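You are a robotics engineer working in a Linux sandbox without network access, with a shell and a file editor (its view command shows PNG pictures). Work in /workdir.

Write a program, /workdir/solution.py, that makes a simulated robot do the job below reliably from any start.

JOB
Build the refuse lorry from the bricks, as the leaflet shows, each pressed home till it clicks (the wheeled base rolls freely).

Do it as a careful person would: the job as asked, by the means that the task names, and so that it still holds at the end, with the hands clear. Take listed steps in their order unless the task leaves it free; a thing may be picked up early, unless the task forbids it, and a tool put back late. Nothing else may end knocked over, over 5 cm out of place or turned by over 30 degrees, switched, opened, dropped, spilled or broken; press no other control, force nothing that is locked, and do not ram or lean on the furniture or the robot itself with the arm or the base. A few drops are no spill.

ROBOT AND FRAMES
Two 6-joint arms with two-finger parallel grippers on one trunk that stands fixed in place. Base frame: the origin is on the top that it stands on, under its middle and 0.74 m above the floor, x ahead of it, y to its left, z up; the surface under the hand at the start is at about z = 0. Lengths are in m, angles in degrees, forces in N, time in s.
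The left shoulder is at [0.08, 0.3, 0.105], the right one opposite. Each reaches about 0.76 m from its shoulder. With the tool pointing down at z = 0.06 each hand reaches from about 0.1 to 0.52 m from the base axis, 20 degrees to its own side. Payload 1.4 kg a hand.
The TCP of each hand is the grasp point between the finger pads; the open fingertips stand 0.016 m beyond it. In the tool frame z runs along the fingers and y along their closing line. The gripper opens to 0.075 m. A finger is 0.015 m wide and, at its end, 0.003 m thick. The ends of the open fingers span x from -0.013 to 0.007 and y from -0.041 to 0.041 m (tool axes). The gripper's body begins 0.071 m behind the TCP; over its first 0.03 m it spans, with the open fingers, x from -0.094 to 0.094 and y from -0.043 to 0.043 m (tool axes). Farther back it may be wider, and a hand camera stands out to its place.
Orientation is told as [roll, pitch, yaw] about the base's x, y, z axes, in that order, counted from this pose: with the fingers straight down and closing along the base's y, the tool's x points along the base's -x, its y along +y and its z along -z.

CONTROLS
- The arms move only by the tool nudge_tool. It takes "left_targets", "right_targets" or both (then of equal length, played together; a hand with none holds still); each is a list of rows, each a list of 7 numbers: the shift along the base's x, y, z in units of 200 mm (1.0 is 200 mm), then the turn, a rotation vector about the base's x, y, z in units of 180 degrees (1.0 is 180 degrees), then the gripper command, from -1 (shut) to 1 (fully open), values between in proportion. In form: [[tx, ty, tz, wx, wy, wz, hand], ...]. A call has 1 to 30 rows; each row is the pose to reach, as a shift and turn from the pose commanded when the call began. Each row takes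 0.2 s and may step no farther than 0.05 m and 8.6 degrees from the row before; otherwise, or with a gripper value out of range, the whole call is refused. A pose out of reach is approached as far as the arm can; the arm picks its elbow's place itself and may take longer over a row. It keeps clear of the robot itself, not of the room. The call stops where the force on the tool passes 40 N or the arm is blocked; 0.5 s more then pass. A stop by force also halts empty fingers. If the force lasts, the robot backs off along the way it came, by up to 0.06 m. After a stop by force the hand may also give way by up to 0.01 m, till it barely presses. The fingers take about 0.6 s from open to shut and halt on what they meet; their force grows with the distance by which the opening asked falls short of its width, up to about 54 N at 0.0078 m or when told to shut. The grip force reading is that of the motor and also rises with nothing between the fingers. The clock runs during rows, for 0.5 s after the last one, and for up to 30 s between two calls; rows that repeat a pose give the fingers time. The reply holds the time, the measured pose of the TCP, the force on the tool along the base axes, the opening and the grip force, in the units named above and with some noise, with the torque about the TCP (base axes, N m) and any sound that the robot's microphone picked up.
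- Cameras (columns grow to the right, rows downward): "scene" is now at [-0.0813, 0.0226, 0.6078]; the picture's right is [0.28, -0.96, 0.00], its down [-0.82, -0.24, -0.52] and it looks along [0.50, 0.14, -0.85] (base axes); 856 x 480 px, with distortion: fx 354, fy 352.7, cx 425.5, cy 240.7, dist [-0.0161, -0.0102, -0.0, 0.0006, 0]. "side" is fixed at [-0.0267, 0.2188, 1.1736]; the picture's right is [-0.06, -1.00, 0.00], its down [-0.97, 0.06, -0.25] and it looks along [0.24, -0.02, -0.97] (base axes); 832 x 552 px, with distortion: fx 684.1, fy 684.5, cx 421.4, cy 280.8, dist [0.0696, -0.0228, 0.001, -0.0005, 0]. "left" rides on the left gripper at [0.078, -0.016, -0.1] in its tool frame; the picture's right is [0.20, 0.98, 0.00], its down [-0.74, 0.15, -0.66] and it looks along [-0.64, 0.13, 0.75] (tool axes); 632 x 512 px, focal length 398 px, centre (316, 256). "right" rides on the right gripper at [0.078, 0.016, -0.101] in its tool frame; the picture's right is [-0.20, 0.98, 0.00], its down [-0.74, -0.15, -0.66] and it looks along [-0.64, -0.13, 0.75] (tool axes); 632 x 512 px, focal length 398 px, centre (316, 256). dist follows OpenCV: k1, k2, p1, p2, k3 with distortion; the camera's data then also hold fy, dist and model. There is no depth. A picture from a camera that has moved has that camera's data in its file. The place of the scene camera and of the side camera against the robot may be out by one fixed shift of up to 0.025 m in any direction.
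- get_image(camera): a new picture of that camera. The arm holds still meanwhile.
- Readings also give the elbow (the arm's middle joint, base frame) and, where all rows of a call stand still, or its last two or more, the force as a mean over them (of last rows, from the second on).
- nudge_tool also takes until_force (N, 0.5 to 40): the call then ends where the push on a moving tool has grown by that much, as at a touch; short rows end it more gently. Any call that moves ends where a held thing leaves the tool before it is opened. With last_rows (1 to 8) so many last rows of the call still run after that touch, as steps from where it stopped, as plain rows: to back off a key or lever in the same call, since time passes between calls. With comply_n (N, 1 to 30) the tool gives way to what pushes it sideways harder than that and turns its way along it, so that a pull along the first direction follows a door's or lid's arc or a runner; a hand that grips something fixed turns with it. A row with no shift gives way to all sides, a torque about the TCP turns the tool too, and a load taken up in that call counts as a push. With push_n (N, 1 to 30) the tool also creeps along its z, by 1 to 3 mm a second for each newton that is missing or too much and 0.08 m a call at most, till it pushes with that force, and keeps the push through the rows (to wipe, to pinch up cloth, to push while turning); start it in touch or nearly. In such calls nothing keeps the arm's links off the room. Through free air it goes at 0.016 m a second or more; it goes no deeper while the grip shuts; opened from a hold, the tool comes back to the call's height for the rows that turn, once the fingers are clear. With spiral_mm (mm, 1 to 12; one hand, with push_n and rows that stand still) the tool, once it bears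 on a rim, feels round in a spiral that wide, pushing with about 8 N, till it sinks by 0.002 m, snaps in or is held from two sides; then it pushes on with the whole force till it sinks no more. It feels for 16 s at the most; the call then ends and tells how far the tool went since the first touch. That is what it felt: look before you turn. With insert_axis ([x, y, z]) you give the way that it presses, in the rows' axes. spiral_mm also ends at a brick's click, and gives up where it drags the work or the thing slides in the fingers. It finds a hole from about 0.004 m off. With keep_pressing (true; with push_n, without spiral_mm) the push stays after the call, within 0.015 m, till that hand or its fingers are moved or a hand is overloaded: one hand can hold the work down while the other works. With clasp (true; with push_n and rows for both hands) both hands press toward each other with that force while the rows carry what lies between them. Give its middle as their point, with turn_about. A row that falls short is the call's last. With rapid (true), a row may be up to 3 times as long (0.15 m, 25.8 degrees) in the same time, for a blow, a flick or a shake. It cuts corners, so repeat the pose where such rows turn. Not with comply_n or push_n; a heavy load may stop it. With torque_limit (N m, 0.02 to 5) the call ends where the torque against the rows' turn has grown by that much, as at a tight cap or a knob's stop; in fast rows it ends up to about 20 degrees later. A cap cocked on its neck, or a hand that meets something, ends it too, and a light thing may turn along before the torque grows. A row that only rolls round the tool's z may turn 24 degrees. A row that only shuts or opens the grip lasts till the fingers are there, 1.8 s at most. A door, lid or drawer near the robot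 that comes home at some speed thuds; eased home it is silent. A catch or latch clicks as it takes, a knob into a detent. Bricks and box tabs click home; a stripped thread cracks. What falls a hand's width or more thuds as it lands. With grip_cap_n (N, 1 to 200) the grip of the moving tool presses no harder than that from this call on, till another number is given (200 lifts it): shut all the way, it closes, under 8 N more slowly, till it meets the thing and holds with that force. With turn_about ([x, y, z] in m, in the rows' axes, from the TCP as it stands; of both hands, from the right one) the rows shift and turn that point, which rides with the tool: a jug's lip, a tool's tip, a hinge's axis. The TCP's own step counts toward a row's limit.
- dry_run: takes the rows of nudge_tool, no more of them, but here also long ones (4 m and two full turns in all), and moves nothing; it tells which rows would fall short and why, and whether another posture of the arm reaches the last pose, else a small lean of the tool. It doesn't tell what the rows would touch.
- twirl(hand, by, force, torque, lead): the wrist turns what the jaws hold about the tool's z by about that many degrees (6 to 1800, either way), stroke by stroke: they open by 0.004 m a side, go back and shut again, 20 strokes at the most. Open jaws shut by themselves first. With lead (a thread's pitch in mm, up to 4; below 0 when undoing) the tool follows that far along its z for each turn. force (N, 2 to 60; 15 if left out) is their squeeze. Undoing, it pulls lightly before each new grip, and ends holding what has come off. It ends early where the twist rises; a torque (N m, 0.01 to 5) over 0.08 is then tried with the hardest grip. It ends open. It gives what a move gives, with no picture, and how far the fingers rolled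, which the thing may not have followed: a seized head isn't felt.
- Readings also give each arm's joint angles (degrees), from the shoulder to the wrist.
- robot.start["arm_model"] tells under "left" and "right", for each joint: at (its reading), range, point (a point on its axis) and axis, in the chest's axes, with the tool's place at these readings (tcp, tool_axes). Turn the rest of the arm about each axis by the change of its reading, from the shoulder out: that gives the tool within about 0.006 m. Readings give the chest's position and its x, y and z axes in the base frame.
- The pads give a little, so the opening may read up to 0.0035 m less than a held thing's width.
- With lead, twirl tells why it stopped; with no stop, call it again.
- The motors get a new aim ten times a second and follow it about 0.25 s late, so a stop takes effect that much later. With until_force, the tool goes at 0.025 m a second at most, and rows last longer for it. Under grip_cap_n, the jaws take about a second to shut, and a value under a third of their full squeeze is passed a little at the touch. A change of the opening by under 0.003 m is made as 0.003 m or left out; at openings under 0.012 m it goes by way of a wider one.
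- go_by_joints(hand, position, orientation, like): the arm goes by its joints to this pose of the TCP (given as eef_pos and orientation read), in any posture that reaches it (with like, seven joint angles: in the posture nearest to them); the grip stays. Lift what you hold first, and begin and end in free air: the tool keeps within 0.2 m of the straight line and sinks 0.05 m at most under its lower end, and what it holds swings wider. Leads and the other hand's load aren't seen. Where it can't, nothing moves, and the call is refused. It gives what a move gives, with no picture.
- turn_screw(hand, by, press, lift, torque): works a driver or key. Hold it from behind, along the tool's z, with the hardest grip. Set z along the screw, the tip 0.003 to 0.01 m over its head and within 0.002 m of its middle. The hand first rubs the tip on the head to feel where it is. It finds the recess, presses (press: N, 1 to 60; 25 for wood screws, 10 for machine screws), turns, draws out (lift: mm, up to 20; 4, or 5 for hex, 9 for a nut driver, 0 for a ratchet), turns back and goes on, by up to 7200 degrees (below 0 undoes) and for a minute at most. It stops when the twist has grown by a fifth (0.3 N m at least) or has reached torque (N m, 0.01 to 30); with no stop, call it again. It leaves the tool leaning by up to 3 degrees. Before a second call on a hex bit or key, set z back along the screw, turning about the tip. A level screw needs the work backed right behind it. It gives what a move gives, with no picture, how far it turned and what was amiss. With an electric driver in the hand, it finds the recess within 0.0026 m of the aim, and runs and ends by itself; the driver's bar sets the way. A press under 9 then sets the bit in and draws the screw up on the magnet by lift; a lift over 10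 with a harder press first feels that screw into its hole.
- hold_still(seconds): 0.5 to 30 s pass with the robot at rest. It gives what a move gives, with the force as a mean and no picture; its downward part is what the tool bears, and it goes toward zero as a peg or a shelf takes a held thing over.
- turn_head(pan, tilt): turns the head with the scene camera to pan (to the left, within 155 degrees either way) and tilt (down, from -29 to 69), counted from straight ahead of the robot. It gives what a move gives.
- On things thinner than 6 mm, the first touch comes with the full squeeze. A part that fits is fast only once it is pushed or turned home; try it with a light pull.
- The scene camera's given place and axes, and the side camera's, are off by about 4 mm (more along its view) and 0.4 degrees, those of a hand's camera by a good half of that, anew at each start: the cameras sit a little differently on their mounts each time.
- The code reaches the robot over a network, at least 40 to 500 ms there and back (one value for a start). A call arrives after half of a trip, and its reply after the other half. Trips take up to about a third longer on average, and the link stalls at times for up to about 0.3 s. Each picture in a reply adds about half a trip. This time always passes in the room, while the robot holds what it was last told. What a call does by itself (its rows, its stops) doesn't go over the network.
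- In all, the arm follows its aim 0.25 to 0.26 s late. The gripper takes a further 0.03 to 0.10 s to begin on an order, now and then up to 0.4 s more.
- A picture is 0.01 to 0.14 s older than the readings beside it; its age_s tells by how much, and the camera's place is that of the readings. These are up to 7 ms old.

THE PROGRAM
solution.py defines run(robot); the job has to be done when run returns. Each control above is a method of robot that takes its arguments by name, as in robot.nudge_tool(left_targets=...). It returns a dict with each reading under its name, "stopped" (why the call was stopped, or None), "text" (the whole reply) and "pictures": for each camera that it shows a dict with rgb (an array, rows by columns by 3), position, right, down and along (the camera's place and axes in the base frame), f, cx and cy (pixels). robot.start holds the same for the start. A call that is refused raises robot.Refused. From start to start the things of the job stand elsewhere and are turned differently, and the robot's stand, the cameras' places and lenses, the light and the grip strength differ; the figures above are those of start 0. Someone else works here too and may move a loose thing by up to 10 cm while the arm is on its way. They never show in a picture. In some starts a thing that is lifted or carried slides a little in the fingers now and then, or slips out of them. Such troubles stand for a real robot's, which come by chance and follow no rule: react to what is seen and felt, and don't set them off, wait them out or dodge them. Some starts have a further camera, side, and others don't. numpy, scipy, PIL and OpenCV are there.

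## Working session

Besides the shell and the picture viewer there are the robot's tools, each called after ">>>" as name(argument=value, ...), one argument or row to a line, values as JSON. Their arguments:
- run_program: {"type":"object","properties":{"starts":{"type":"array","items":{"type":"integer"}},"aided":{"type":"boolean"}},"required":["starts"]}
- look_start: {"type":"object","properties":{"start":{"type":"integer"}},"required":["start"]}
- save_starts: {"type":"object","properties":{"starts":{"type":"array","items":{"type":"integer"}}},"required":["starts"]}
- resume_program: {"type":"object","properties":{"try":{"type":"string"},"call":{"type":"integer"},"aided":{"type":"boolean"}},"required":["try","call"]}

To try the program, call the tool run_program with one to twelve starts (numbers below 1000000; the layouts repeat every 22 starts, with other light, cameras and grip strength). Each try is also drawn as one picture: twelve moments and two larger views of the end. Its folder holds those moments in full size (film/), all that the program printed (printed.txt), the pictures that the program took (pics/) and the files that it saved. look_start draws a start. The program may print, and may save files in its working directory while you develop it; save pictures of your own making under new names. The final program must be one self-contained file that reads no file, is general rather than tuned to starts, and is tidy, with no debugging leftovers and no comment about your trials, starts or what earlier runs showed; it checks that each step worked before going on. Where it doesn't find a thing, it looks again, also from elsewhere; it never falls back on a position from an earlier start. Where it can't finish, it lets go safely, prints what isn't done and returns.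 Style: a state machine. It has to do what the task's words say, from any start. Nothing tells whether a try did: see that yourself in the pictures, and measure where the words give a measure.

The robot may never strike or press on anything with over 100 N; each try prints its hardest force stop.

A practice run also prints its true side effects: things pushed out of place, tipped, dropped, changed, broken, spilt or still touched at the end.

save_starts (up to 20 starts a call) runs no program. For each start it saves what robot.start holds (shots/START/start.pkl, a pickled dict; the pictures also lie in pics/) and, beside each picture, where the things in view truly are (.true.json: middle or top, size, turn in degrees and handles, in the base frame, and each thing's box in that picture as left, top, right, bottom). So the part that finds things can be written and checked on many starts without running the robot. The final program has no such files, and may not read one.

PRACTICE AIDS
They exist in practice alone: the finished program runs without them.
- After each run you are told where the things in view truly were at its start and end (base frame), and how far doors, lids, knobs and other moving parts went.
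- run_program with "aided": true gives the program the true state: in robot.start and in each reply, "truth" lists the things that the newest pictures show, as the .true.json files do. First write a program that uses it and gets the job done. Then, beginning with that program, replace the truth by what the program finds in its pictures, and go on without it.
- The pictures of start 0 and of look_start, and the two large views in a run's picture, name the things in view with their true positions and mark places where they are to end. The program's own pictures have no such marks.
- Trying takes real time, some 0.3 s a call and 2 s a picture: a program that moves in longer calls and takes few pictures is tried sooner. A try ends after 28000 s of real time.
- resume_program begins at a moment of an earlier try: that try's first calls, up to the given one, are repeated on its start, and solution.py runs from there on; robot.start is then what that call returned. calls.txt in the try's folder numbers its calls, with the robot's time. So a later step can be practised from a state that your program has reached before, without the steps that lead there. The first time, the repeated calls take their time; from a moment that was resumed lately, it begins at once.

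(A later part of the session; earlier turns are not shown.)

```bash
cd /workdir && cat dev/src/70_plans.py
```

```text
# ---------------------------------------------------------------- planning where to grip and where to put down

class Grasp:
    """A pose of the tool over a thing's spot on the table; rest is how the thing is to lie when it is set down.

    With no width it is the pose in which the shut fingers press on the thing's top.
    """

    def __init__(self, tool, width, tips, rest, true=False):
        self.tool, self.width, self.tips, self.rest, self.true = tool, width, tips, rest, true
        self.opening = min(width + 16 * MM, OPENING) if width else 0.0


def off_middle(kind):
    """How far from a part's middle it is held for building, away from the camera's side.

    A slim part is held clear of its neighbour. One that goes over an axle is held inside it, lest the lorry tip.
    """
    if kind.width < 20 * MM:
        return 1 * MM
    return -3.5 * MM * any(slot.kind is kind and slot.over_axle and kind.form != "round" for slot in LEAFLET)


def grasps(thing):
    """The ways to grip a thing, the plainest first. The true ones serve for building."""
    kind, lie, found = thing.kind, thing.lie, []
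    size = np.abs(lie[:3, :3]) @ [kind.length, kind.width, kind.height]
    if kind.form == "round":
        size = np.minimum(size, kind.length)
    for quarter, tilt, offset in itertools.product(range(4), range(-48, 49, 8), (0, -1, 1)):
        free, width = size[:2] if quarter % 2 == 0 else size[1::-1]
        by_ends = width > kind.length - 1 * MM
        tips = 9 * MM if size[2] > 10 * MM and (by_ends or kind is not SLOPE) else 1.5 * MM
        along = offset * (free / 2 - 8 * MM)
        if kind is BASE:
            tips, along = max(19 * MM, thing.top() - 70 * MM), offset * 10 * MM
        elif by_ends and thing.upright() and (offset == tilt == 0 or kind.width < 20 * MM):
            along = off_middle(kind)
        across_studs = abs(lie[1 - quarter % 2, 2]) > 0.1
        if width < OPENING - 8 * MM and not across_studs and (offset == 0 or free > 20 * MM and kind is not BEACON):
            tip = (along, 0, tips + 7 * MM * abs(np.sin(tilt * DEG)))
            tool = thing.rest @ inv(lie) @ flat(0, 0, quarter * np.pi / 2) @ pose(ry(tilt * DEG) @ DOWN, tip)
            grasp = Grasp(tool @ shift(z=-TIP), width, tips + tool[2, 3] - tip[2], lie,
                          by_ends and tilt == offset == 0 and thing.upright())
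            if abs(tool[2, 1]) < 0.45:
                found.append((abs(tilt) / 16 + 2 * abs(offset) + 0.4 * (not by_ends) + 8 * abs(tool[2, 1]), grasp))
    return [grasp for _, grasp in sorted(found, key=lambda pair: pair[0])]


def next_grasps(thing):
    """The grasps that bring a part on: those for building or, if it has tumbled, those that turn it toward upright."""
    if thing.upright() or thing.perched:
        return [grasp for grasp in grasps(thing) if grasp.true or thing.perched]
    found, lean = [], thing.lean()
    target = 90 * DEG if lean > 100 * DEG else 0.0
    for short, grasp, way in itertools.product((0, 10 * DEG), grasps(thing), (-1, 1)):
        turn = exp6(np.r_[0, 0, 0, grasp.tool[:3, 1] * way * (lean - target - short)])
        rest = thing.kind.resting((turn @ thing.rest)[:3, :3])
        balls = hand_balls(grasp.opening, "left")
        heights = apply(rest @ inv(thing.rest) @ grasp.tool, balls[:, :3])[:, 2] - balls[:, 3]
        if abs(rest[2, 2] - np.cos(target + short)) < 0.01 and abs(rest[2, 0]) < 0.8 and heights.min() > 0:
            found.append(Grasp(grasp.tool, grasp.width, grasp.tips, rest))
    return found


def touches(thing, arm):
    """The ways to press the shut fingers on a thing's top, the plainest first."""
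    found, spot = [], thing.spot()
    corners = np.array([(x, y, 16) for x in (-7, 7) for y in (-3, 3)]) * MM
    for pitch, roll, twist in itertools.product((30, 15, 0, -15, -30, -44, -57), range(-40, 41, 20), range(-110, 111, 55)):
        R = rz(bearing(spot[:3, 3] - arm.foot)) @ ry(pitch * DEG) @ rx(roll * DEG) @ rz(twist * DEG) @ DOWN
        tips = corners @ R.T
        lowest = np.average(tips, axis=0, weights=np.exp(-tips[:, 2] / (2 * MM)))
        tool = inv(spot) @ pose(R, spot[:3, 3] + thing.top() * UP - [*lowest[:2], tips[:, 2].min()])
        found.append((abs(pitch) + abs(roll) + abs(twist) / 10, Grasp(tool, 0.0, thing.top(), thing.rest)))
    return [grasp for _, grasp in sorted(found, key=lambda pair: pair[0])]


def rise_over(thing, grasp):
    return max(60 * MM, max(thing.top(), thing.canopy) + 20 * MM - grasp.tips)


class Errand:
    """An arm is to take a thing by a grasp and bring it to a spot on the table or, with none, into the lorry."""

    def __init__(self, arm, thing, grasp, spot=None):
        self.arm, self.thing, self.grasp, self.spot = arm, thing, grasp, spot
        self.aim = None
        self.may_be_fast = self.balked = self.to_tip = False


class Planner:
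    """Works out errands from the map."""

    GROUND, ELBOW_ROOM = box((-0.064, -0.047, -1), (0.064, 0.047, 1)), 35 * MM

    def __init__(self, world, builder, lorry):
        self.world, self.builder, self.lorry = world, builder, lorry
        self.site = None
        self.failures = []

    def failed_before(self, arm, T):
        return any(side == arm.side and np.abs(T - known)[:3, :3].max() < 0.1
                   and np.abs(T - known)[:3, 3].max() < 12 * MM for side, known in self.failures)

    def usable(self, arm, thing, candidates, spot=None, margin=3 * MM):
        """Those of the candidate grasps that an arm can come down to, with the thing at its own spot or another."""
        spot = thing.spot() if spot is None else spot
        if np.linalg.norm(spot[:3, 3] - arm.foot) > 0.8:
            return
        obstacles = arm.obstacles(margin, [thing])
        for grasp in candidates:
            T = spot @ grasp.tool
            if not self.failed_before(arm, T) and arm.hover_for(
                    T, rise_over(thing, grasp), arm.balls(grasp.opening), obstacles) is not None:
                yield grasp

    @staticmethod
    def put_pose(arm, load, grasp, spot):
        """The tool's pose that rests a load at a spot or, where the fingertips stick out below it, just over it."""
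        T = spot @ grasp.rest @ inv(load.seat)
        return shift(z=max(-arm.lowest(T, hand_balls(grasp.opening, arm.side)), 0)) @ T

    def can_put(self, arm, load, grasp, spot, obstacles):
        T = self.put_pose(arm, load, grasp, spot)
        return not self.failed_before(arm, T) and arm.hover_for(
            T, rise_over(load.thing, grasp), arm.balls(grasp.opening, load), obstacles) is not None

    def free_spots(self, arm, thing, for_builder):
        """Spots on the table with room round them, those that suit the arms best first."""
        cells = self.world.cells[self.world.room.is_open(self.world.cells, 50 * MM)]
        others = [solid for other in self.world.things if other is not thing for solid in other.bulk()]
        site = self.lorry.spot() if self.site is None else self.site
        room = Obstacles((others, 0), ([self.GROUND.moved(site)], self.ELBOW_ROOM)).distance(cells + 3 * MM * UP)
        room -= np.hypot(thing.kind.length, thing.kind.width) / 2
        reaches = [np.linalg.norm((cells - user.foot)[:, :2], axis=1) for user in (arm, self.builder)]
        cost = np.abs(reaches[0] - 0.32) + np.abs(reaches[1] - 0.32) * (2 if for_builder else 0.3)
        cost += 3 * np.maximum(0.03 - room, 0) + 0.2 * np.linalg.norm(cells - thing.middle(), axis=1)
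        cost += np.maximum(0.18 - np.linalg.norm(cells - site[:3, 3], axis=1), 0)
        allowed = (room > 4 * MM) & (reaches[0] > 0.2) & (reaches[0] < 0.6)
        if for_builder:
            allowed &= (reaches[1] > 0.2) & (reaches[1] < 0.44)
        for point in thing.taken_from[-3:] + [thing.middle()] if for_builder else []:
            allowed &= np.linalg.norm(cells - point, axis=1) > 25 * MM
        chosen = []
        for cell in cells[allowed][np.argsort(cost[allowed])]:
            if len(chosen) < 25 and all(np.linalg.norm(cell - other) > 25 * MM for other in chosen):
                chosen.append(cell)
        return chosen

    def spot_for(self, arm, load, grasp, for_builder):
        """Where an arm can put a load down; if it is for the builder, so that he can take it on from near there."""
        obstacles, wanted = arm.obstacles(8 * MM, [load.thing]), next_grasps(load.thing)[:12] if for_builder else []
        heading = bearing((grasp.rest @ inv(load.seat))[:3, 1])
        for cell in self.free_spots(arm, load.thing, for_builder):
            for twist in (0, -30, 30, -60, 60, -90, 90):
                spot = flat(*cell[:2], bearing(cell - arm.foot) + (90 + twist) * DEG - heading)
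                near = [shift(x * MM, y * MM) @ spot for x, y in ((-6, 0), (6, 0), (0, -6), (0, 6)) if for_builder]
                if self.can_put(arm, load, grasp, spot, obstacles) and all(
                        any(self.usable(self.builder, load.thing, wanted, other)) for other in near):
                    return spot
        return None

    def arms_for(self, thing):
        return sorted((self.builder, self.builder.other), key=lambda arm: np.linalg.norm(thing.middle() - arm.foot))

    def carry(self, thing, arms, candidates, for_builder):
        """An errand that brings a thing to a free spot."""
        for arm in arms:
            for grasp in itertools.islice(self.usable(arm, thing, candidates), 4):
                spot = self.spot_for(arm, Load(thing, inv(grasp.tool) @ thing.rest), grasp, for_builder)
                if spot is not None:
                    return Errand(arm, thing, grasp, spot)
        return None

    def first_errand(self, things, *choices):
        """The first errand that one of these ways finds for one of these things: at ease, or else in cramped room."""
        for ways in choices:
            for wary, way, thing in itertools.product((World.WARY, 0.0), ways, things):
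                self.world.wary = wary
                errand = way(thing)
                if errand is not None:
                    return errand
        return None

    def fetch(self, things):
        """The next errand on the way to having one of these parts in the builder's hand; or None."""
        things = sorted(things, key=lambda thing: np.linalg.norm(thing.middle() - self.lorry.middle()))
        return self.first_errand(things, (self.pick, self.ferry), (self.put_aside,), (self.drag,), (self.make_room,))

    def pick(self, thing):
        if not thing.upright():
            return self.carry(thing, [self.builder], next_grasps(thing), False)
        return next((Errand(self.builder, thing, grasp) for grasp in self.usable(self.builder, thing, next_grasps(thing))), None)

    def ferry(self, thing):
        return self.carry(thing, self.arms_for(thing), grasps(thing), True)

    def put_aside(self, thing):
        return self.carry(thing, self.arms_for(thing), grasps(thing), False)

    def drag(self, thing):
        """An errand that draws a thing, which is too far or too hemmed in to be gripped, toward the open table."""
        room, here = self.world.room, thing.spot()
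        fixed = Obstacles((room.fixtures + room.plates + room.mast, 0))
        loose = Obstacles(([solid for other in self.world.things if other is not thing for solid in other.bulk()], 0))

        def ease(point):
            reach = min(np.linalg.norm((point - foot)[:2]) for foot in room.feet)
            return min(fixed.distance(point[None] + 5 * MM * UP)[0], 0.15) - 2 * max(reach - 0.5, 0)

        def is_free(way):
            body = apply(thing.place(), thing.shape.points[::8]) * [1, 1, 0] + 3 * MM * UP
            rooms = [np.minimum(fixed.distance(body + way * share), loose.distance(body + way * share)).min()
                     for share in np.linspace(0, 1, 6)]
            return min(rooms[1:]) > min(rooms[0] - 1 * MM, 8 * MM) and room.on_table(body + way).all()

        # A tall, slim part would topple if it were drawn broadside.
        slim = thing.upright() and thing.kind.width < thing.kind.height
        turns = (-12, 0, 12, 168, 180, 192) if slim else range(0, 360, 20)
        ways = [here[:3, :3] @ rz(turn * DEG) @ [length, 0, 0] for turn in turns for length in (0.04, 0.08)]
        ways = [way for way in sorted(ways, key=lambda way: -ease(here[:3, 3] + way))
                if ease(here[:3, 3] + way) > ease(here[:3, 3]) + 8 * MM and is_free(way)]
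        for arm in self.arms_for(thing):
            candidates = list(itertools.islice(self.usable(arm, thing, touches(thing, arm)), 20))
            for way in ways:
                halfway = self.usable(arm, thing, candidates, shift(*way / 2) @ here)
                for grasp in self.usable(arm, thing, halfway, shift(*way) @ here):
                    return Errand(arm, thing, grasp, shift(*way) @ here)
        return None

    def make_room(self, thing):
        """An errand that takes away one of a thing's neighbours."""
        others = [(np.linalg.norm(other.middle() - thing.middle()), other) for other in self.world.things
                  if other is not thing and other.kind is not BASE]
        errands = (self.put_aside(other) for distance, other in sorted(others, key=lambda pair: pair[0]) if distance < 0.12)
        return next((errand for errand in errands if errand is not None), None)

    # The building site.

    def facing(self, spot):
        """How far a lorry at this spot is from standing broadside to the builder."""
        return wrap(flat_terms(spot)[2] - bearing(spot[:3, 3] - self.builder.foot) + np.pi / 2)

    def serves(self, spot, slots, margin):
        """Whether the builder can bring the parts to these slots of a lorry at this spot."""
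        arm, room = self.builder, self.world.room
        obstacles = Obstacles((room.fixtures, room.doubt + margin), (room.mast, 20 * MM + margin))
        balls = arm.balls(OPENING)
        for slot in slots:
            seat = inv(pose(rz(np.pi / 2) @ DOWN, (0, 0, 8 * MM + TIP)))
            for turn in (0, np.pi) if slot.kind is SLOPE else (0,):
                T = spot @ slot.pose_for(seat) @ flat(0, 0, turn) @ inv(seat)
                high = arm.eased(shift(z=max(15 * MM, (0.145 if slot.step > 7 else 0.1) - T[2, 3])) @ T)
                for q in (arm.solve(T), arm.solve(shift(z=10 * MM) @ T, 1.5 * DEG + margin * 4), arm.solve(high)):
                    if q is None or arm.clearance(q, balls, obstacles, 0) < 15 * MM + margin:
                        return False
        return True

    def in_the_way(self, spot):
        ground = self.GROUND.moved(spot)
        return [thing for thing in self.world.things if thing.kind is not BASE
                and ground.distance(thing.bulk()[0].corners).min() < self.ELBOW_ROOM]

    def choose_site(self, slots, shunned=None):
        """The spot where the lorry is best built: broadside to the builder, with few things to clear away."""
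        foot, here = self.builder.foot, self.lorry.spot()
        spots = [flat(*(foot + rz(swing * DEG) @ [reach, 0, 0])[:2], (swing - 90 + askew) * DEG)
                 for swing in range(-90, 91, 6) for reach in (0.28, 0.3, 0.32, 0.34) for askew in (0, -12, 12)]
        corners = BASE.shape.corners()
        spots = [spot for spot in spots if self.world.room.is_open(apply(spot, corners), 30 * MM).all()]

        def cost(spot):
            return (len(self.in_the_way(spot)) + abs(self.facing(spot)) + 10 * abs(np.linalg.norm((spot[:3, 3] - foot)[:2]) - 0.31)
                    + 2 * np.linalg.norm(spot[:3, 3] - here[:3, 3]) + 8 * max(0.2 - abs(spot[1, 3]), 0))

        ranked = sorted([(cost(spot) + 1, spot) for spot in spots]
                        + [(cost(here), here)] * bool(abs(self.facing(here)) < 20 * DEG), key=lambda pair: pair[0])
        for margin, (_, spot) in itertools.product((10 * MM, 3 * MM, -3 * MM), ranked):
            if shunned not in self.in_the_way(spot) and self.serves(spot, slots, margin):
                if spot is here or self.shift_lorry(spot) is not None:
                    return spot
        raise Trouble("there is no place to build the lorry")

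    def shift_lorry(self, spot):
        lorry = self.lorry
        obstacles = self.builder.obstacles(5 * MM, [lorry] + self.in_the_way(spot))
        turns = (0, np.pi) if lorry.shape is BASE.shape else (0,)
        for grasp, turn in itertools.product(itertools.islice(self.usable(self.builder, lorry, grasps(lorry)), 6), turns):
            if self.can_put(self.builder, Load(lorry, inv(grasp.tool)), grasp, spot @ flat(0, 0, turn), obstacles):
                return Errand(self.builder, lorry, grasp, spot @ flat(0, 0, turn))
        return None

    def tilting_path(self, way):
        """Readings that tilt the lorry in the builder's hand toward one end, low over a free spot."""
        arm = self.builder
        balls, obstacles = arm.balls(), arm.obstacles(10 * MM)
        cells = self.free_spots(arm, self.lorry, False) + [self.lorry.middle()]
        for cell, height, lean in itertools.product(cells, (0.06, 0.08, 0.1), (15, 30)):
            level = arm.eased(flat(*cell[:2], bearing(cell - arm.foot) - np.pi / 2) @ shift(z=height) @ inv(arm.load.seat))
            start = arm.solve(level)
            if start is not None:
                tilted = arm.calibration.tool(start + np.array([-27 * way, 0, 0, -lean, 68 * way, 0]) * DEG)
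                end = arm.solve(pose(tilted[:3, :3], level[:3, 3]))
                path = [] if end is None else [start] + joint_path([start, end])
                if path and all(arm.clearance(q, balls, obstacles, 12 * MM) > 0 for q in path):
                    return path
        raise Trouble("there is no room to tilt the lorry")
```

```bash
cd /workdir && cat dev/src/80_job.py | head -330
```

```text
# ---------------------------------------------------------------- the job, as a state machine

class Job:
    """Each state is a method that does one step, checks it and returns the next state."""

    HOVER = STUD + 5 * MM
    TRIMS = np.array([(0, 0), (0, 0.3), (0.6, 0), (-0.5, 0), (0, 0), (0.6, -0.6), (1.2, 0.3), (0, 0.8)]) * MM
    PATIENCE = 25

    def __init__(self, robot):
        self.robot, self.world = robot, World()
        self.arms = [Arm(robot, side, self.world) for side in ("left", "right")]
        self.arms[0].other, self.arms[1].other = self.arms[::-1]
        self.scouts, self.planner, self.lorry, self.errand = None, None, None, None
        self.to_do = list(LEAFLET)
        self.site_ready = self.unchecked = self.may_be_laden = False
        self.setbacks = self.errands = self.presses = self.snags = self.bumps = 0
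        self.stoop, self.spots, self.excused = 0.0, None, 0

    def run(self, state):
        while state is not None:
            try:
                state = state()
            except Exception as trouble:
                print(f"{state.__name__}: {trouble}")
                note(*([] if isinstance(trouble, Trouble) else [__import__("traceback").format_exc()]))
                self.setbacks, self.bumps = self.setbacks + 1, self.bumps + isinstance(trouble, Bump)
                state = self.recover if self.setbacks < self.PATIENCE and self.bumps < 5 else self.give_up
        for slot in self.to_do:
            print(f"Not done: step {slot.step}, {slot.kind.name}.")
        if self.unheard() > 0:
            print(f"Not sure: {self.unheard()} of the parts built in gave no click.")

    # Getting to know the table.

    def view_room(self):
        for arm in self.arms:
            arm.follow(joint_path([arm.q, tucked(arm.q[0]), PARKED]))
        views = []
        for pan in (-35, 5, 45):
            self.robot.turn_head(pan=pan + 9 * (self.setbacks % 4), tilt=52 - 4 * (self.setbacks % 3))
            views.append(View(self.robot.get_image(camera="scene")["pictures"]["scene"]))
        world = self.world
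        world.room = Room(views, [arm.foot for arm in self.arms])
        bare = np.any([view.sample(~grown(~view.colours["table"], 2), world.cells) for view in views], axis=0)
        world.unseen = np.where(bare, 0.15, 1.0) * world.room.is_open(world.cells, 8 * MM)
        self.scouts = [Scout(arm) for arm in self.arms]
        return self.search

    def search(self):
        self.scouts.sort(key=lambda scout: scout.arm.is_parked())
        for _ in range(60):
            if self.world.perched() or not self.world.missing():
                self.may_be_laden = False
                return self.study_base if self.planner is None else self.decide
            if self.world.room.doubt > Room.SURE and len(self.world.things) > 14:
                self.world.room.register(self.world.things)
            (gain, q), (other_gain, other_q) = (scout.best() for scout in self.scouts)
            if other_gain > 4 * gain:
                self.scouts.reverse()
                gain, q = other_gain, other_q
            if gain < 0.3:
                if self.may_be_laden and self.site_ready and self.lorry in self.world.things:
                    return self.plan_tipping
                self.may_be_laden = True
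                self.world.doubt(np.zeros(3), 2.0)
                self.world.fallen.update(self.world.missing())
                continue
            self.scouts[0].visit(q)
        raise Trouble("not found: " + ", ".join(kind.name for kind in self.world.missing()))

    def study_base(self):
        """The arm nearer to the base builds; it looks at the base from all sides to learn its own errors."""
        self.lorry = self.world.all_of(BASE)[0]
        self.world.base_found = True
        arm = min(self.arms, key=lambda arm: np.linalg.norm(self.lorry.middle() - arm.foot))
        self.world.room.register(self.world.things)
        arm.other.park()
        for angles in ((0, -10, 0), (-50, -25, 15), (-95, -8, -15), (40, -30, -15), (95, -8, 15)):
            q = arm.vantage(self.lorry.middle() + DECK * UP, *angles)
            if q is not None and arm.reaches(q):
                self.world.survey(arm.look())
        self.planner = Planner(self.world, arm, self.lorry)
        return self.decide

    # Deciding what comes next.

    def decide(self):
        planner, self.errand, self.world.wary = self.planner, None, World.WARY
        if self.world.lost_lorry is not None:
            return self.search
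        if self.unchecked:
            return self.inspect
        if not self.world.perched():
            if self.site_ready and self.spots_to_tamp():
                return self.tamp
            if not self.to_do:
                return self.finish
            if self.world.missing():
                return self.search
        self.errands += 1
        if self.errands > 2 * self.PATIENCE or self.snags > 2:
            return self.give_up
        if self.world.perched():
            return self.choose_part
        if self.lorry.shape is BASE.shape and abs(planner.facing(self.lorry.spot())) > np.pi / 2:
            self.lorry.put(self.lorry.place() @ flat(0, 0, np.pi), Thing.LOOSE / 10)
        if self.site_ready and not (abs(planner.facing(self.lorry.spot())) < 35 * DEG
                                    and planner.serves(self.lorry.spot(), self.to_do[:1], -5 * MM)):
            self.site_ready, planner.site = False, None
        if not self.site_ready:
            return self.prepare_site
        planner.site = self.lorry.spot()
        return self.choose_part

    def choose_part(self):
        """A part that lies on other things goes first. If the lorry bars the way to a part, the lorry is moved."""
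        planner, things = self.planner, self.world.perched() or self.world.all_of(self.to_do[0].kind)
        self.errand = planner.fetch(things)
        if self.errand is not None:
            return self.reach
        planner.failures.clear()
        barred = next((thing for thing in planner.in_the_way(self.lorry.spot()) if thing in things), None)
        if barred is None:
            raise Trouble(f"no hand can get at the {things[0].kind.name}")
        if barred.perched:
            return self.plan_tipping
        planner.site, self.site_ready = planner.choose_site(self.to_do, barred), False
        return self.decide

    def spots_to_tamp(self):
        """While a click is lacking, the open spots are tamped in turn: once, and twice more on the complete lorry."""
        self.excused = min(self.excused, max(self.unheard(), 0))
        if self.unheard() <= self.excused:
            self.spots = None
        elif self.spots is None:
            self.spots = self.open_spots() * (1 if self.to_do else 2)
        elif not self.spots:
            self.spots, self.excused = None, self.unheard()
        return self.spots

    def prepare_site(self):
        planner = self.planner
        if planner.site is None:
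            planner.site = planner.choose_site(self.to_do)
        for thing in planner.in_the_way(planner.site):
            self.errand = planner.first_errand([thing], (planner.put_aside,))
            if self.errand is not None:
                return self.reach
        miss = flat_terms(inv(planner.site) @ self.lorry.spot())
        if np.hypot(*miss[:2]) < 15 * MM and abs(miss[2]) < 10 * DEG:
            self.site_ready = True
            return self.decide
        self.errand = planner.shift_lorry(planner.site)
        if self.errand is None:
            planner.site = None
            raise Trouble("the lorry can't be brought to its site")
        return self.reach

    # Taking a thing and putting it down.

    def hover_pose(self):
        arm, thing, grasp = self.errand.arm, self.errand.thing, self.errand.grasp
        hover = arm.hover_for(thing.spot() @ grasp.tool, rise_over(thing, grasp), arm.balls(grasp.opening),
                              arm.obstacles(1 * MM, [thing]))
        if hover is None:
            raise Trouble(f"the way to the {thing.kind.name} is no longer free")
        return hover

    def confirm(self, arm, thing):
        """Looks again to make sure that the thing is still there, and tells how far off it was."""
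        before = thing.middle()
        self.world.survey(arm.look())
        if thing not in self.world.things or thing.last_seen != self.world.looks:
            self.world.lose(thing)
            raise Trouble(f"the {thing.kind.name} is not where it was")
        return np.linalg.norm(thing.middle() - before)

    def reach(self):
        arm, thing, grasp = self.errand.arm, self.errand.thing, self.errand.grasp
        arm.other.park()
        arm.ask_gap(grasp.opening)
        hover = self.hover_pose()
        self.errand.aim = thing.spot() @ grasp.tool
        arm.travel(arm.readings(hover), arm.line(hover, shift(z=-4 * MM) @ self.errand.aim, 0.015))
        if self.confirm(arm, thing) > 15 * MM:
            return self.decide
        return self.descend if grasp.width else self.drag

    def drag(self):
        """Presses the shut fingers lightly on the thing, a little behind its middle, and draws it along the table."""
        arm, thing, grasp, spot = self.errand.arm, self.errand.thing, self.errand.grasp, self.errand.spot
        way = spot[:3, 3] - thing.middle()
        self.planner.failures.append((arm.side, self.errand.aim))
        start = shift(*unit(way) * -3 * MM) @ thing.spot() @ grasp.tool
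        end = shift(*way) @ start
        path = arm.line(arm.tool(), start, 0.008)
        arm.follow(path)
        note("touch", show(inv(start) @ arm.tool()), arm.force)
        arm.follow(path[-1:] * 4 + arm.line(start, end, 0.005), press=3.0)
        note("dragged", show(inv(end) @ arm.tool()), arm.force)
        thing.put(shift(*way) @ thing.place(), Thing.LOOSE / 3)
        arm.rise(50 * MM)
        self.confirm(arm, thing)
        return self.decide

    def descend(self):
        """Stops just over the thing for a last look and a trim, then puts the fingers down beside it."""
        arm, thing, grasp = self.errand.arm, self.errand.thing, self.errand.grasp
        hover, goal = self.hover_pose(), thing.spot() @ grasp.tool
        back = (hover - goal)[:3, 3] / rise_over(thing, grasp)
        poised = shift(*back * (thing.top() + 6 * MM - grasp.tips))
        arm.glide(poised @ goal, 0.008)
        if self.confirm(arm, thing) > 8 * MM:
            arm.glide(hover)
            return self.decide
        goal = thing.spot() @ grasp.tool
        note("poised", show(inv(poised @ goal) @ arm.tool()))
        for _ in range(3):
            aside = log6(inv(poised @ goal) @ arm.tool())[1]
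            if abs(aside) < 1.5 * MM:
                break
            arm.flick(arm.correction(arm.tool(), arm.tool() @ shift(y=-aside))[1:])
        bent = (arm.q - arm.readings(poised @ goal)) * [1, 0, 0, 0, 1, 1]
        note("trimmed", show(inv(poised @ goal) @ arm.tool()))
        low = shift(z=-3 * MM if grasp.tips < 3 * MM else 0) @ goal
        arm.follow([q + bent for q in arm.line(poised @ goal, low, 0.005)])
        note("down", show(inv(goal) @ arm.tool()), arm.force)
        if (arm.tool() - goal)[2, 3] > (2.2 * MM if grasp.tips < 3 * MM else 5 * MM):
            raise Trouble(f"the fingers did not get down beside the {thing.kind.name}")
        return self.grip

    def grip(self):
        arm, thing, grasp = self.errand.arm, self.errand.thing, self.errand.grasp
        hover = self.hover_pose()
        arm.set_gap(0)
        if abs(arm.gap + 1.5 * MM - grasp.width) > 2.5 * MM:
            raise Trouble(f"the fingers closed to {arm.gap / MM:.0f} mm on the {thing.kind.name}")
        low, seat = arm.tool()[2, 3], inv(arm.tool()) @ thing.place()
        seat[1, 3] = 0
        try:
            arm.glide(hover, 0.012)
        except Trouble:
            if arm.tool()[2, 3] < low + 20 * MM:
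                self.snags += 1
                raise Trouble(f"the {thing.kind.name} is stuck fast")
            arm.settle()
        arm.load, self.errand.aim, self.snags = Load(thing, seat), None, 0
        self.world.things.remove(thing)
        thing.taken_from.append(thing.middle())
        fit = arm.look().load
        note("held", arm.gap, round(fit.score, 2), show(grasp.tool @ arm.load.seat @ inv(thing.rest)))
        if fit.score < 0.45:
            raise Trouble(f"the {thing.kind.name} does not show in the hand")
        if self.errand.spot is None:
            return self.bring
        return self.tip_out if self.errand.to_tip else self.put_down

    def put_down(self):
        arm, thing, grasp, spot = self.errand.arm, self.errand.thing, self.errand.grasp, self.errand.spot

        def way():
            goal = self.planner.put_pose(arm, arm.load, grasp, spot)
            hover = arm.hover_for(goal, rise_over(thing, grasp), arm.balls(grasp.opening), arm.obstacles(3 * MM))
            if hover is None:
                raise Trouble(f"there is no room for the {thing.kind.name}")
            return goal, hover

        goal, hover = way()
        self.errand.aim = goal
        arm.travel(arm.readings(hover), arm.line(hover, shift(z=-4 * MM) @ goal, 0.015))
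        self.world.survey(arm.look())
        goal, hover = way()
        near = between(goal, hover, 0.25)
        try:
            arm.follow(arm.line(arm.tool(), near, 0.012) + arm.line(near, shift(z=-2.5 * MM) @ goal, 0.004))
        except Bump:
            arm.settle()
        note("put", show(inv(goal) @ arm.tool()), arm.force)
        place, early = arm.tool() @ arm.load.seat, (arm.tool() - goal)[2, 3] > 7 * MM
        if early and self.errand.may_be_fast:
            # The part was fast after all, and the lorry has come along.
            self.lorry.put(place @ inv(self.slot_goal()), Thing.LOOSE)
            self.world.forget(self.lorry)
            return self.release
        if early and not self.errand.balked:
            self.errand.balked = True
            raise Trouble(f"something lies under the {thing.kind.name}")
        arm.load = None
        thing.put(place, Thing.LOOSE / 10)
        if grasp.rest is thing.rest and not early:
            self.world.things.append(thing)
        else:
            self.world.lose(thing)
        arm.set_gap(grasp.opening)
        arm.glide(hover)
        self.world.survey(arm.look())
        return self.decide

    # Building a part in.

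    def slot_goal(self):
        return self.to_do[0].pose_for(self.errand.arm.load.seat)

    def clear_height(self):
        return self.lorry.top() + 14 * MM - self.to_do[0].pose[2, 3]

    def tool_at(self, height):
        arm = self.errand.arm
        return arm.eased(self.lorry.place() @ shift(z=height) @ self.slot_goal() @ inv(arm.load.seat))

    def sight_lorry(self, roam=2 * MM, strain=0.0):
        """A picture and the lorry's fit in it; strain allows for an arm that bends under load."""
        arm, world, lorry = self.planner.builder, self.world, self.lorry
        view = arm.look(lorry)
        fit = world.find(view, lorry, roam, strain, 0.7 * DEG)
        if roam > 5 * MM:
            fit = world.off_by_a_stud(view, lorry.shape, fit)
            if fit.score < 0.53:
                world.forget(lorry)
                raise Trouble("the lorry is not where it was")
        if not strain and fit.score > 0.45:
            world.estimate.loosen(lorry.index, Thing.LOOSE / 50)
            world.absorb(view, lorry, fit)
        self.scores = round(fit.score, 2), round(fit.share, 2), *((round(view.load.score, 2), round(view.load.share, 2)) if arm.load else ())
        return view, fit

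    def bring(self):
```

```bash
cd /workdir && cat dev/src/80_job.py | tail -n +331; cat dev/perch2.py; cat dev/heaps.py
```

```text
        """Brings the part over its slot, clear above the lorry."""
        arm = self.errand.arm
        if self.world.lost_lorry is not None:
            raise Trouble("the lorry has gone from its place")
        for attempt in range(4):
            if not arm.load.sits_well():
                raise Trouble(f"the {self.to_do[0].kind.name} sits badly in the fingers")
            goal = arm.readings(self.tool_at(self.clear_height()))
            if attempt == 0:
                arm.travel(goal)
            elif abs(goal - arm.readings(arm.tool()))[0] > 0.45 * DEG:
                arm.follow(joint_path([arm.q, goal]) + [goal])
            else:
                break
            self.sight_lorry(12 * MM)
            note("  over", (arm.readings(self.tool_at(self.clear_height())) - arm.readings(arm.tool())) / DEG, self.scores)
        return self.lower

    def lower(self):
        """Comes down to just over the studs without swinging, the wrist bent a little to keep clear of a neighbour."""
        arm, slot = self.errand.arm, self.to_do[0]
        height = (inv(self.lorry.place()) @ arm.tool() @ arm.load.seat)[2, 3] - slot.pose[2, 3]
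        end = self.tool_at(self.HOVER)
        path = [np.r_[arm.q[0], q[1:]] for q in arm.line(self.tool_at(min(height, self.clear_height())), end, 0.007)]
        aside = shift(*self.lorry.place()[:3, :3] @ slot.open_side() * 4 * MM)
        bend = arm.correction(arm.calibration.tool(path[-1], arm.slack) @ arm.load.seat, aside @ end @ arm.load.seat, path[-1])
        arm.follow([q + np.r_[0, 0, 0, bend[1:]] for q in path[:1] * 3 + path])
        arm.settle()
        return self.align

    def align(self):
        """Steers the part by sight till the shoulder alone will bring it down on its studs."""
        arm, slot = self.errand.arm, self.to_do[0]
        outward, across = self.TRIMS[self.presses % len(self.TRIMS)]
        trim = slot.open_side() * 0.3 * MM + [outward * (np.sign(slot.pose[0, 3]) or 1), across, STUD]
        goal, levers = shift(*trim) @ self.slot_goal(), np.array([0.25, 0.18, 0.044])
        for attempt in range(22):
            view, fit = self.sight_lorry()
            if fit.score < 0.45:
                break
            relative = inv(fit.seen) @ view.load.seen
            change = arm.correction(self.lorry.place() @ relative, self.lorry.place() @ goal)
            miss = np.abs(change[1:] * levers)
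            note("  align", change[1:] * levers / MM, "h", round((relative - goal)[2, 3] / MM, 1), show(shift(*-goal[:3, 3]) @ relative @ inv(pose(goal[:3, :3])))[3:5], self.scores)
            if (relative - goal)[2, 3] < 1.2 * MM:
                arm.lift_a_little(3 * MM)
            elif miss.max() > (0.25 + 0.012 * attempt) * MM:
                arm.flick(change[1:] * (miss > 0.2 * MM))
            else:
                self.stoop = change[0]
                return self.press
        return self.start_over

    def press(self):
        """Sets the part on its studs, leans on it if they have entered, and makes sure by ear or by eye that it is down.

        No picture is taken while the hand leans, since a click would go unheard meanwhile.
        """
        arm, slot, goal = self.errand.arm, self.to_do[0], self.slot_goal()
        self.presses += 1

        def offset():
            view, fit = self.sight_lorry(strain=1 * MM)
            relative = inv(fit.seen) @ view.load.seen
            note("  at", show(shift(*-goal[:3, 3]) @ relative @ inv(pose(goal[:3, :3]))), self.scores)
            return (relative - goal)[:3, 3], rotvec(relative[:3, :3] @ goal[:3, :3].T)[0]

        q = arm.touch_down(self.stoop)
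        before, tilt = offset()
        entered = np.array([1.4, 0.8, 3.8 if slot.over_axle else 4.5]) + 0.15 * max(self.presses - 4, 0)
        if (np.abs(before) > entered * MM).any():
            return self.try_lifting
        point = apply(self.lorry.place(), goal[:3, 3] + slot.camera_side * slot.over_axle * 2.5 * MM)
        self.errand.may_be_fast = True
        try:
            arm.bear_down(q, point, 33, np.clip(1 * DEG - tilt, 1 * DEG, 2.6 * DEG) * slot.kind.length / (4 * PITCH))
            if self.unheard() >= 0:
                note("  rock")
                arm.send([arm.aim + arm.tipping(point) * 1 * DEG] * 5)
            arm.send([q, arm.q])
        except Trouble:
            arm.settle()
        if self.unheard() < 0 or 2 * MM < (before - offset()[0])[2] < 6 * MM:
            return self.release
        return self.try_lifting

    def unheard(self):
        """How many more parts are built in than have clicked."""
        return len(self.built()) - self.world.clicks

    def try_lifting(self):
        """Lifts a part that may not have gone in; if the lorry comes along, it is fast after all."""
        arm, pressed = self.errand.arm, self.errand.arm.q
        arm.lift_a_little(6 * MM)
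        view, staying = self.sight_lorry(strain=0.3 * MM)
        seen = view.load.seen @ inv(self.slot_goal())
        spread = np.diag(np.square([1 * MM] * 3 + [1 * DEG] * 3))
        hanging = view.fit(self.lorry.shape, view.slide(self.lorry.shape, seen, 6)[1], seen, spread)
        fit = max(staying, hanging, key=lambda fit: fit.score)
        rise = (inv(fit.seen) @ seen)[2, 3]
        note("  lifted", round(staying.score, 2), round(hanging.score, 2), round(rise / MM, 1))
        if fit.score < 0.45:
            raise Trouble("the lorry has slipped from under the part")
        if rise < 2.5 * MM:
            arm.follow([pressed] * 3)
            return self.release
        self.errand.may_be_fast = False
        return self.align if self.presses % 4 else self.start_over

    def start_over(self):
        """Takes the part back up, where it is in full view, for a fresh approach or a fresh grip."""
        arm = self.errand.arm
        arm.glide(self.tool_at(self.clear_height()))
        arm.load.reference = None
        self.setbacks += 1
        if self.setbacks % 2 == 0:
            raise Trouble(f"the {self.to_do[0].kind.name} will not go home")
        return self.bring

    def release(self):
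        arm = self.errand.arm
        arm.load = None
        self.count_built(len(self.built()) + 1)
        arm.set_gap(self.errand.grasp.opening)
        arm.rise(max(self.lorry.top() + TIP + 16 * MM - arm.tool()[2, 3], 35 * MM))
        return self.decide

    def built(self):
        return LEAFLET[:len(LEAFLET) - len(self.to_do)]

    def count_built(self, count):
        """Notes that so many of the leaflet's parts are on the lorry."""
        self.unchecked, self.to_do = count > len(self.built()), LEAFLET[count:]
        self.lorry.shape = lorry_shape(count)
        self.world.stock = Counter([BASE] + [slot.kind for slot in self.to_do])

    def inspect(self):
        """Looks at the part just built in. One that has neither clicked nor shows in its place is looked for."""
        arm, slot, world, lorry = self.planner.builder, self.built()[-1], self.world, self.lorry
        below, snug = lorry_shape(len(self.built()) - 1), np.diag(np.square([0.3 * MM] * 3 + [0.3 * DEG] * 3))
        point = apply(lorry.place(), slot.pose[:3, 3] * [0.6, 0, 1] + slot.kind.height * UP)
        arm.other.park()
        for twist, pitch in itertools.product((0, 30, -30), (-20, -28, -12)):
            q = arm.vantage(point, twist, pitch)
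            if q is not None and arm.reaches(q):
                break
        view = arm.look()
        seen = world.find(view, lorry, 8 * MM).seen
        fit = view.fit(below, seen, seen, snug * 9, [solid.moved(seen @ slot.pose) for solid in slot.kind.shape.solids])
        place = fit.seen @ slot.pose
        part = view.fit(slot.kind.shape, place, place, snug, [solid.moved(fit.seen) for solid in below.solids], (2, 2))
        note("  inspect", round(fit.score, 2), round(part.score, 2), part.count, q is not None)
        if self.unheard() > 0 and fit.score < 0.45:
            world.forget(lorry)
            raise Trouble("the lorry is not where it was")
        world.estimate.loosen(lorry.index, Thing.LOOSE / 10)
        if self.unheard() > 0 and part.score < 0.45:
            self.count_built(len(self.built()) - 1)
            world.fallen[slot.kind] += 1
            world.doubt(lorry.middle(), 0.14)
            self.may_be_laden = True
            raise Trouble(f"the {slot.kind.name} is not in its place")
        self.unchecked = False
        self.setbacks = self.errands = self.presses = 0
        print(f"Step {slot.step}: the {slot.kind.name} is in its place.")
        world.survey(view)
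        self.excused *= bool(self.to_do)
        return self.decide

    def open_spots(self):
        """The spots at which the shut fingers can get at the parts built so far, the latest first."""
        solids, balls = self.lorry.shape.solids, self.planner.builder.balls(0.0)

        def is_open(spot):
            fingers = apply(shift(z=5 * MM) @ spot, balls[:, :3])
            return all(solid.distance(apply(spot, TIP * UP)) > -1 * MM
                       and (solid.distance(fingers) > balls[:, 3] + 2.5 * MM).all() for solid in solids)

        return [spot for slot in self.built()[::-1] for spot in slot.thumb_poses() if is_open(spot)]

    def tamp(self):
        """Presses a spot of the lorry's top with the shut fingertips, which lays the parts under it flat."""
        arm, lorry, spot = self.planner.builder, self.lorry, self.spots.pop(0)

        def tool_at(height):
            return arm.eased(lorry.place() @ shift(z=height) @ spot)

        clear = lorry.top() + TIP + 12 * MM - spot[2, 3]
        arm.other.park()
        arm.ask_gap(0)
        arm.travel(arm.readings(tool_at(clear)))
        self.sight_lorry(8 * MM)
        arm.follow(arm.line(arm.tool(), tool_at(clear), 0.01) + arm.line(tool_at(clear), tool_at(7 * MM), 0.008))
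        arm.settle()
        for _ in range(4):
            change = arm.correction(arm.tool() @ shift(z=TIP), tool_at(0) @ shift(z=TIP))
            if np.abs(change[1:3] * [0.25, 0.18]).max() < 1.2 * MM:
                break
            arm.flick(change[1:] * [1, 1, 0])
        note("  tamp", (spot[:3, 3] / MM).round(), show(inv(lorry.place() @ spot) @ arm.tool()), self.scores, self.unheard())
        try:
            arm.bear_down(arm.touch_down(change[0]), apply(tool_at(0), TIP * UP), 32)
        finally:
            note("  tamped", show(inv(lorry.place() @ spot) @ arm.tool()), self.unheard())
            arm.send([arm.q] * 2)
            arm.rise(clear)
        return self.decide

    # Setbacks and the end.

    def recover(self):
        """Gets the hand clear; a thing that it still holds is put down, one that fell is looked for."""
        if self.errand is None:
            return self.view_room if self.scouts is None else self.search
        arm, thing, grasp = self.errand.arm, self.errand.thing, self.errand.grasp
        if self.errand.aim is not None:
            self.planner.failures.append((arm.side, self.errand.aim))
        arm.settle()
        if arm.load is not None and abs(arm.gap - grasp.width) > 6 * MM:
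            print(f"The {thing.kind.name} has fallen.")
            thing.put(arm.tool() @ arm.load.seat, Thing.LOOSE)
            self.world.lose(thing)
            self.may_be_laden = np.linalg.norm(thing.middle() - self.lorry.middle()) < 0.13
            arm.load = None
        if arm.load is None:
            arm.set_gap(grasp.opening)
        if arm.clearance(arm.q, arm.balls(), arm.obstacles(15 * MM)) < -5 * MM:
            arm.rise(max(self.lorry.top() + 14 * MM, 55 * MM) - arm.lowest(arm.tool(), arm.balls()))
        self.world.survey(arm.look())
        if arm.load is None:
            return self.decide
        spot = self.planner.spot_for(arm, arm.load, grasp, False)
        self.errand.spot = self.errand.spot if spot is None else spot
        if self.errand.spot is None:
            raise Trouble(f"there is nowhere to put the {thing.kind.name}")
        return self.put_down

    def plan_tipping(self):
        """A fallen part that is not on the table may lie on the lorry, which is therefore taken up."""
        planner = self.planner
        self.errand = planner.first_errand([self.lorry], (lambda lorry: planner.shift_lorry(lorry.spot()),))
        if self.errand is None:
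            self.may_be_laden = False
            raise Trouble("no hand can get at the lorry")
        self.errand.to_tip = True
        return self.reach

    def tip_out(self):
        """Tilts the lorry toward each end, so that a loose part slides off."""
        arm, self.may_be_laden = self.errand.arm, False
        for thing in self.world.perched():
            self.world.lose(thing)
        for way in (-1, 1):
            path = self.planner.tilting_path(way)
            arm.travel(path[0], path)
            self.world.doubt(arm.tool()[:3, 3], 0.16)
            arm.follow(path + path[-1:] * 5 + path[::-1])
            arm.look()
        return self.put_down

    def finish(self):
        for arm in self.arms:
            arm.park()
        self.world.listen(self.robot.hold_still(seconds=10))
        return self.tamp if self.spots_to_tamp() else None

    def give_up(self):
        """Sets down what a hand still holds and gets both hands clear, as far as each step can be made."""
        for arm in self.arms:
            for step in (arm.settle, arm.set_down, arm.park):
                try:
                    step()
                except Exception as trouble:
                    print(f"give_up: {trouble}")
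        return None


def run(robot):
    job = Job(robot)
    job.run(job.view_room)
import sys;sys.path.insert(0,'/workdir/dev')
from heaps import *
import time
from multiprocessing import Pool
cv2.setNumThreads(1)
class Cam:
    def __init__(s,p): s.p=p
    def get_image(s,camera): return {'pictures':{camera:s.p}}
def job(a):
    i,c=a
    name,j=load(c['run'],c['call']);w=j.world;P=PP.pics('runs/'+c['run']);A={a.side:a for a in j.arms};kind=next(k for k in KINDS if k.name==c['kind'])
    w.fallen=Counter({kind:1});old=set(w.things);out=''
    for n in c['looks']:
        side=P[n].split('_')[-1][:-4]
        if side not in A: continue
        a=A[side];a.robot=Cam(PP.load(P[n]));a.load=None;a.gap=c.get('gap',OPENING);v=a.look();w.survey(v)
        new=[t for t in w.things if t not in old and t.kind is kind]
        out+='-' if not new else ('P' if new[0].perched else 'F').swapcase() if new[0].last_seen!=w.looks else 'P' if new[0].perched else 'F'
    out+=' gone '+str([t.kind.name[:9] for t in old if t not in w.things])
    if new:
        t=new[0];t0=time.time();j.planner.failures=[];e=j.planner.fetch([t])
        out+=f" z {apply(t.place(),t.shape.hull())[:,2].min()/MM:.0f} lean {t.lean()/DEG:.0f} "+('NO ERRAND' if e is None else f"{e.arm.side} {'' if e.thing is t else e.thing.kind.name} w {e.grasp.width} tilt {np.arccos(-e.grasp.tool[2,2])/DEG:.0f} roll {np.arcsin(e.grasp.tool[2,1])/DEG:.0f} tips {e.grasp.tips/MM:.0f}")+f' {time.time()-t0:.0f}s'
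    return f"{i} {c['kind'][:12]} on {c['on'][:10]}: "+out
def lorry_cases():
    for run in sorted(glob.glob('/workdir/runs/050_*')):
        txt=open(run+'/notes.txt').read();P=PP.pics(run)
        for m in re.finditer(r'## DROP (\d+).*\n.*\n\[(\d+)\] > recover.*\n.*## The (.*) has fallen',txt):
            n=int(m[2]);end=int(re.search(r'\[(\d+)\] > reach',txt[m.end():])[1]) if '> reach' in txt[m.end():] else 9999
            yield dict(run=run.split('/')[-1],call=n,kind=m[3],on='lorry'+m[1],looks=[k for k in sorted(P) if n<k<=end][:7])
if __name__=='__main__':
    C=list(enumerate(lorry_cases() if sys.argv[1:] else cases()))
    with Pool(2) as p:
        for r in p.imap(job,C): print(r)
import sys;sys.path.insert(0,'/workdir/dev')
from state import *
import pics as PP,re,glob
def cases(pat='052_*'):
    for run in sorted(glob.glob('/workdir/runs/'+pat)):
        cur=None
        for l in open(run+'/notes.txt'):
            m=re.match(r'\[(\d+)\] HEAP (.*) \| (.*) \| (\S+) (\S+)',l)
            if m:
                if cur: yield cur
                cur=dict(run=run.split('/')[-1],call=int(m[1]),kind=m[2],on=m[3],c=np.array([float(m[4]),float(m[5]),0]),looks=[],missing=[])
            m=re.match(r'\[(\d+)\] LOOK (.*)',l)
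            if m: cur['looks'].append(int(m[1]));cur['missing']=eval(m[2])
        if cur: yield cur
if __name__=='__main__':
    ims=[]
    for i,c in enumerate(cases()):
        P=PP.pics('runs/'+c['run'])
        if not c['looks']: continue
        im=PP.load(P[c['looks'][min(1,len(c['looks'])-1)]])['rgb'][40:400,140:500]
        im=cv2.resize((255*(im/255.)**.8).astype(np.uint8),(210,210),interpolation=cv2.INTER_AREA)
        cv2.putText(im,f"{i} {c['kind'][:14]}",(2,14),0,.45,(255,0,0) if c['kind'] in c['missing'] else (0,0,255),1);ims.append(im)
    PP.sheet(ims,6,'dev/t.png')
```

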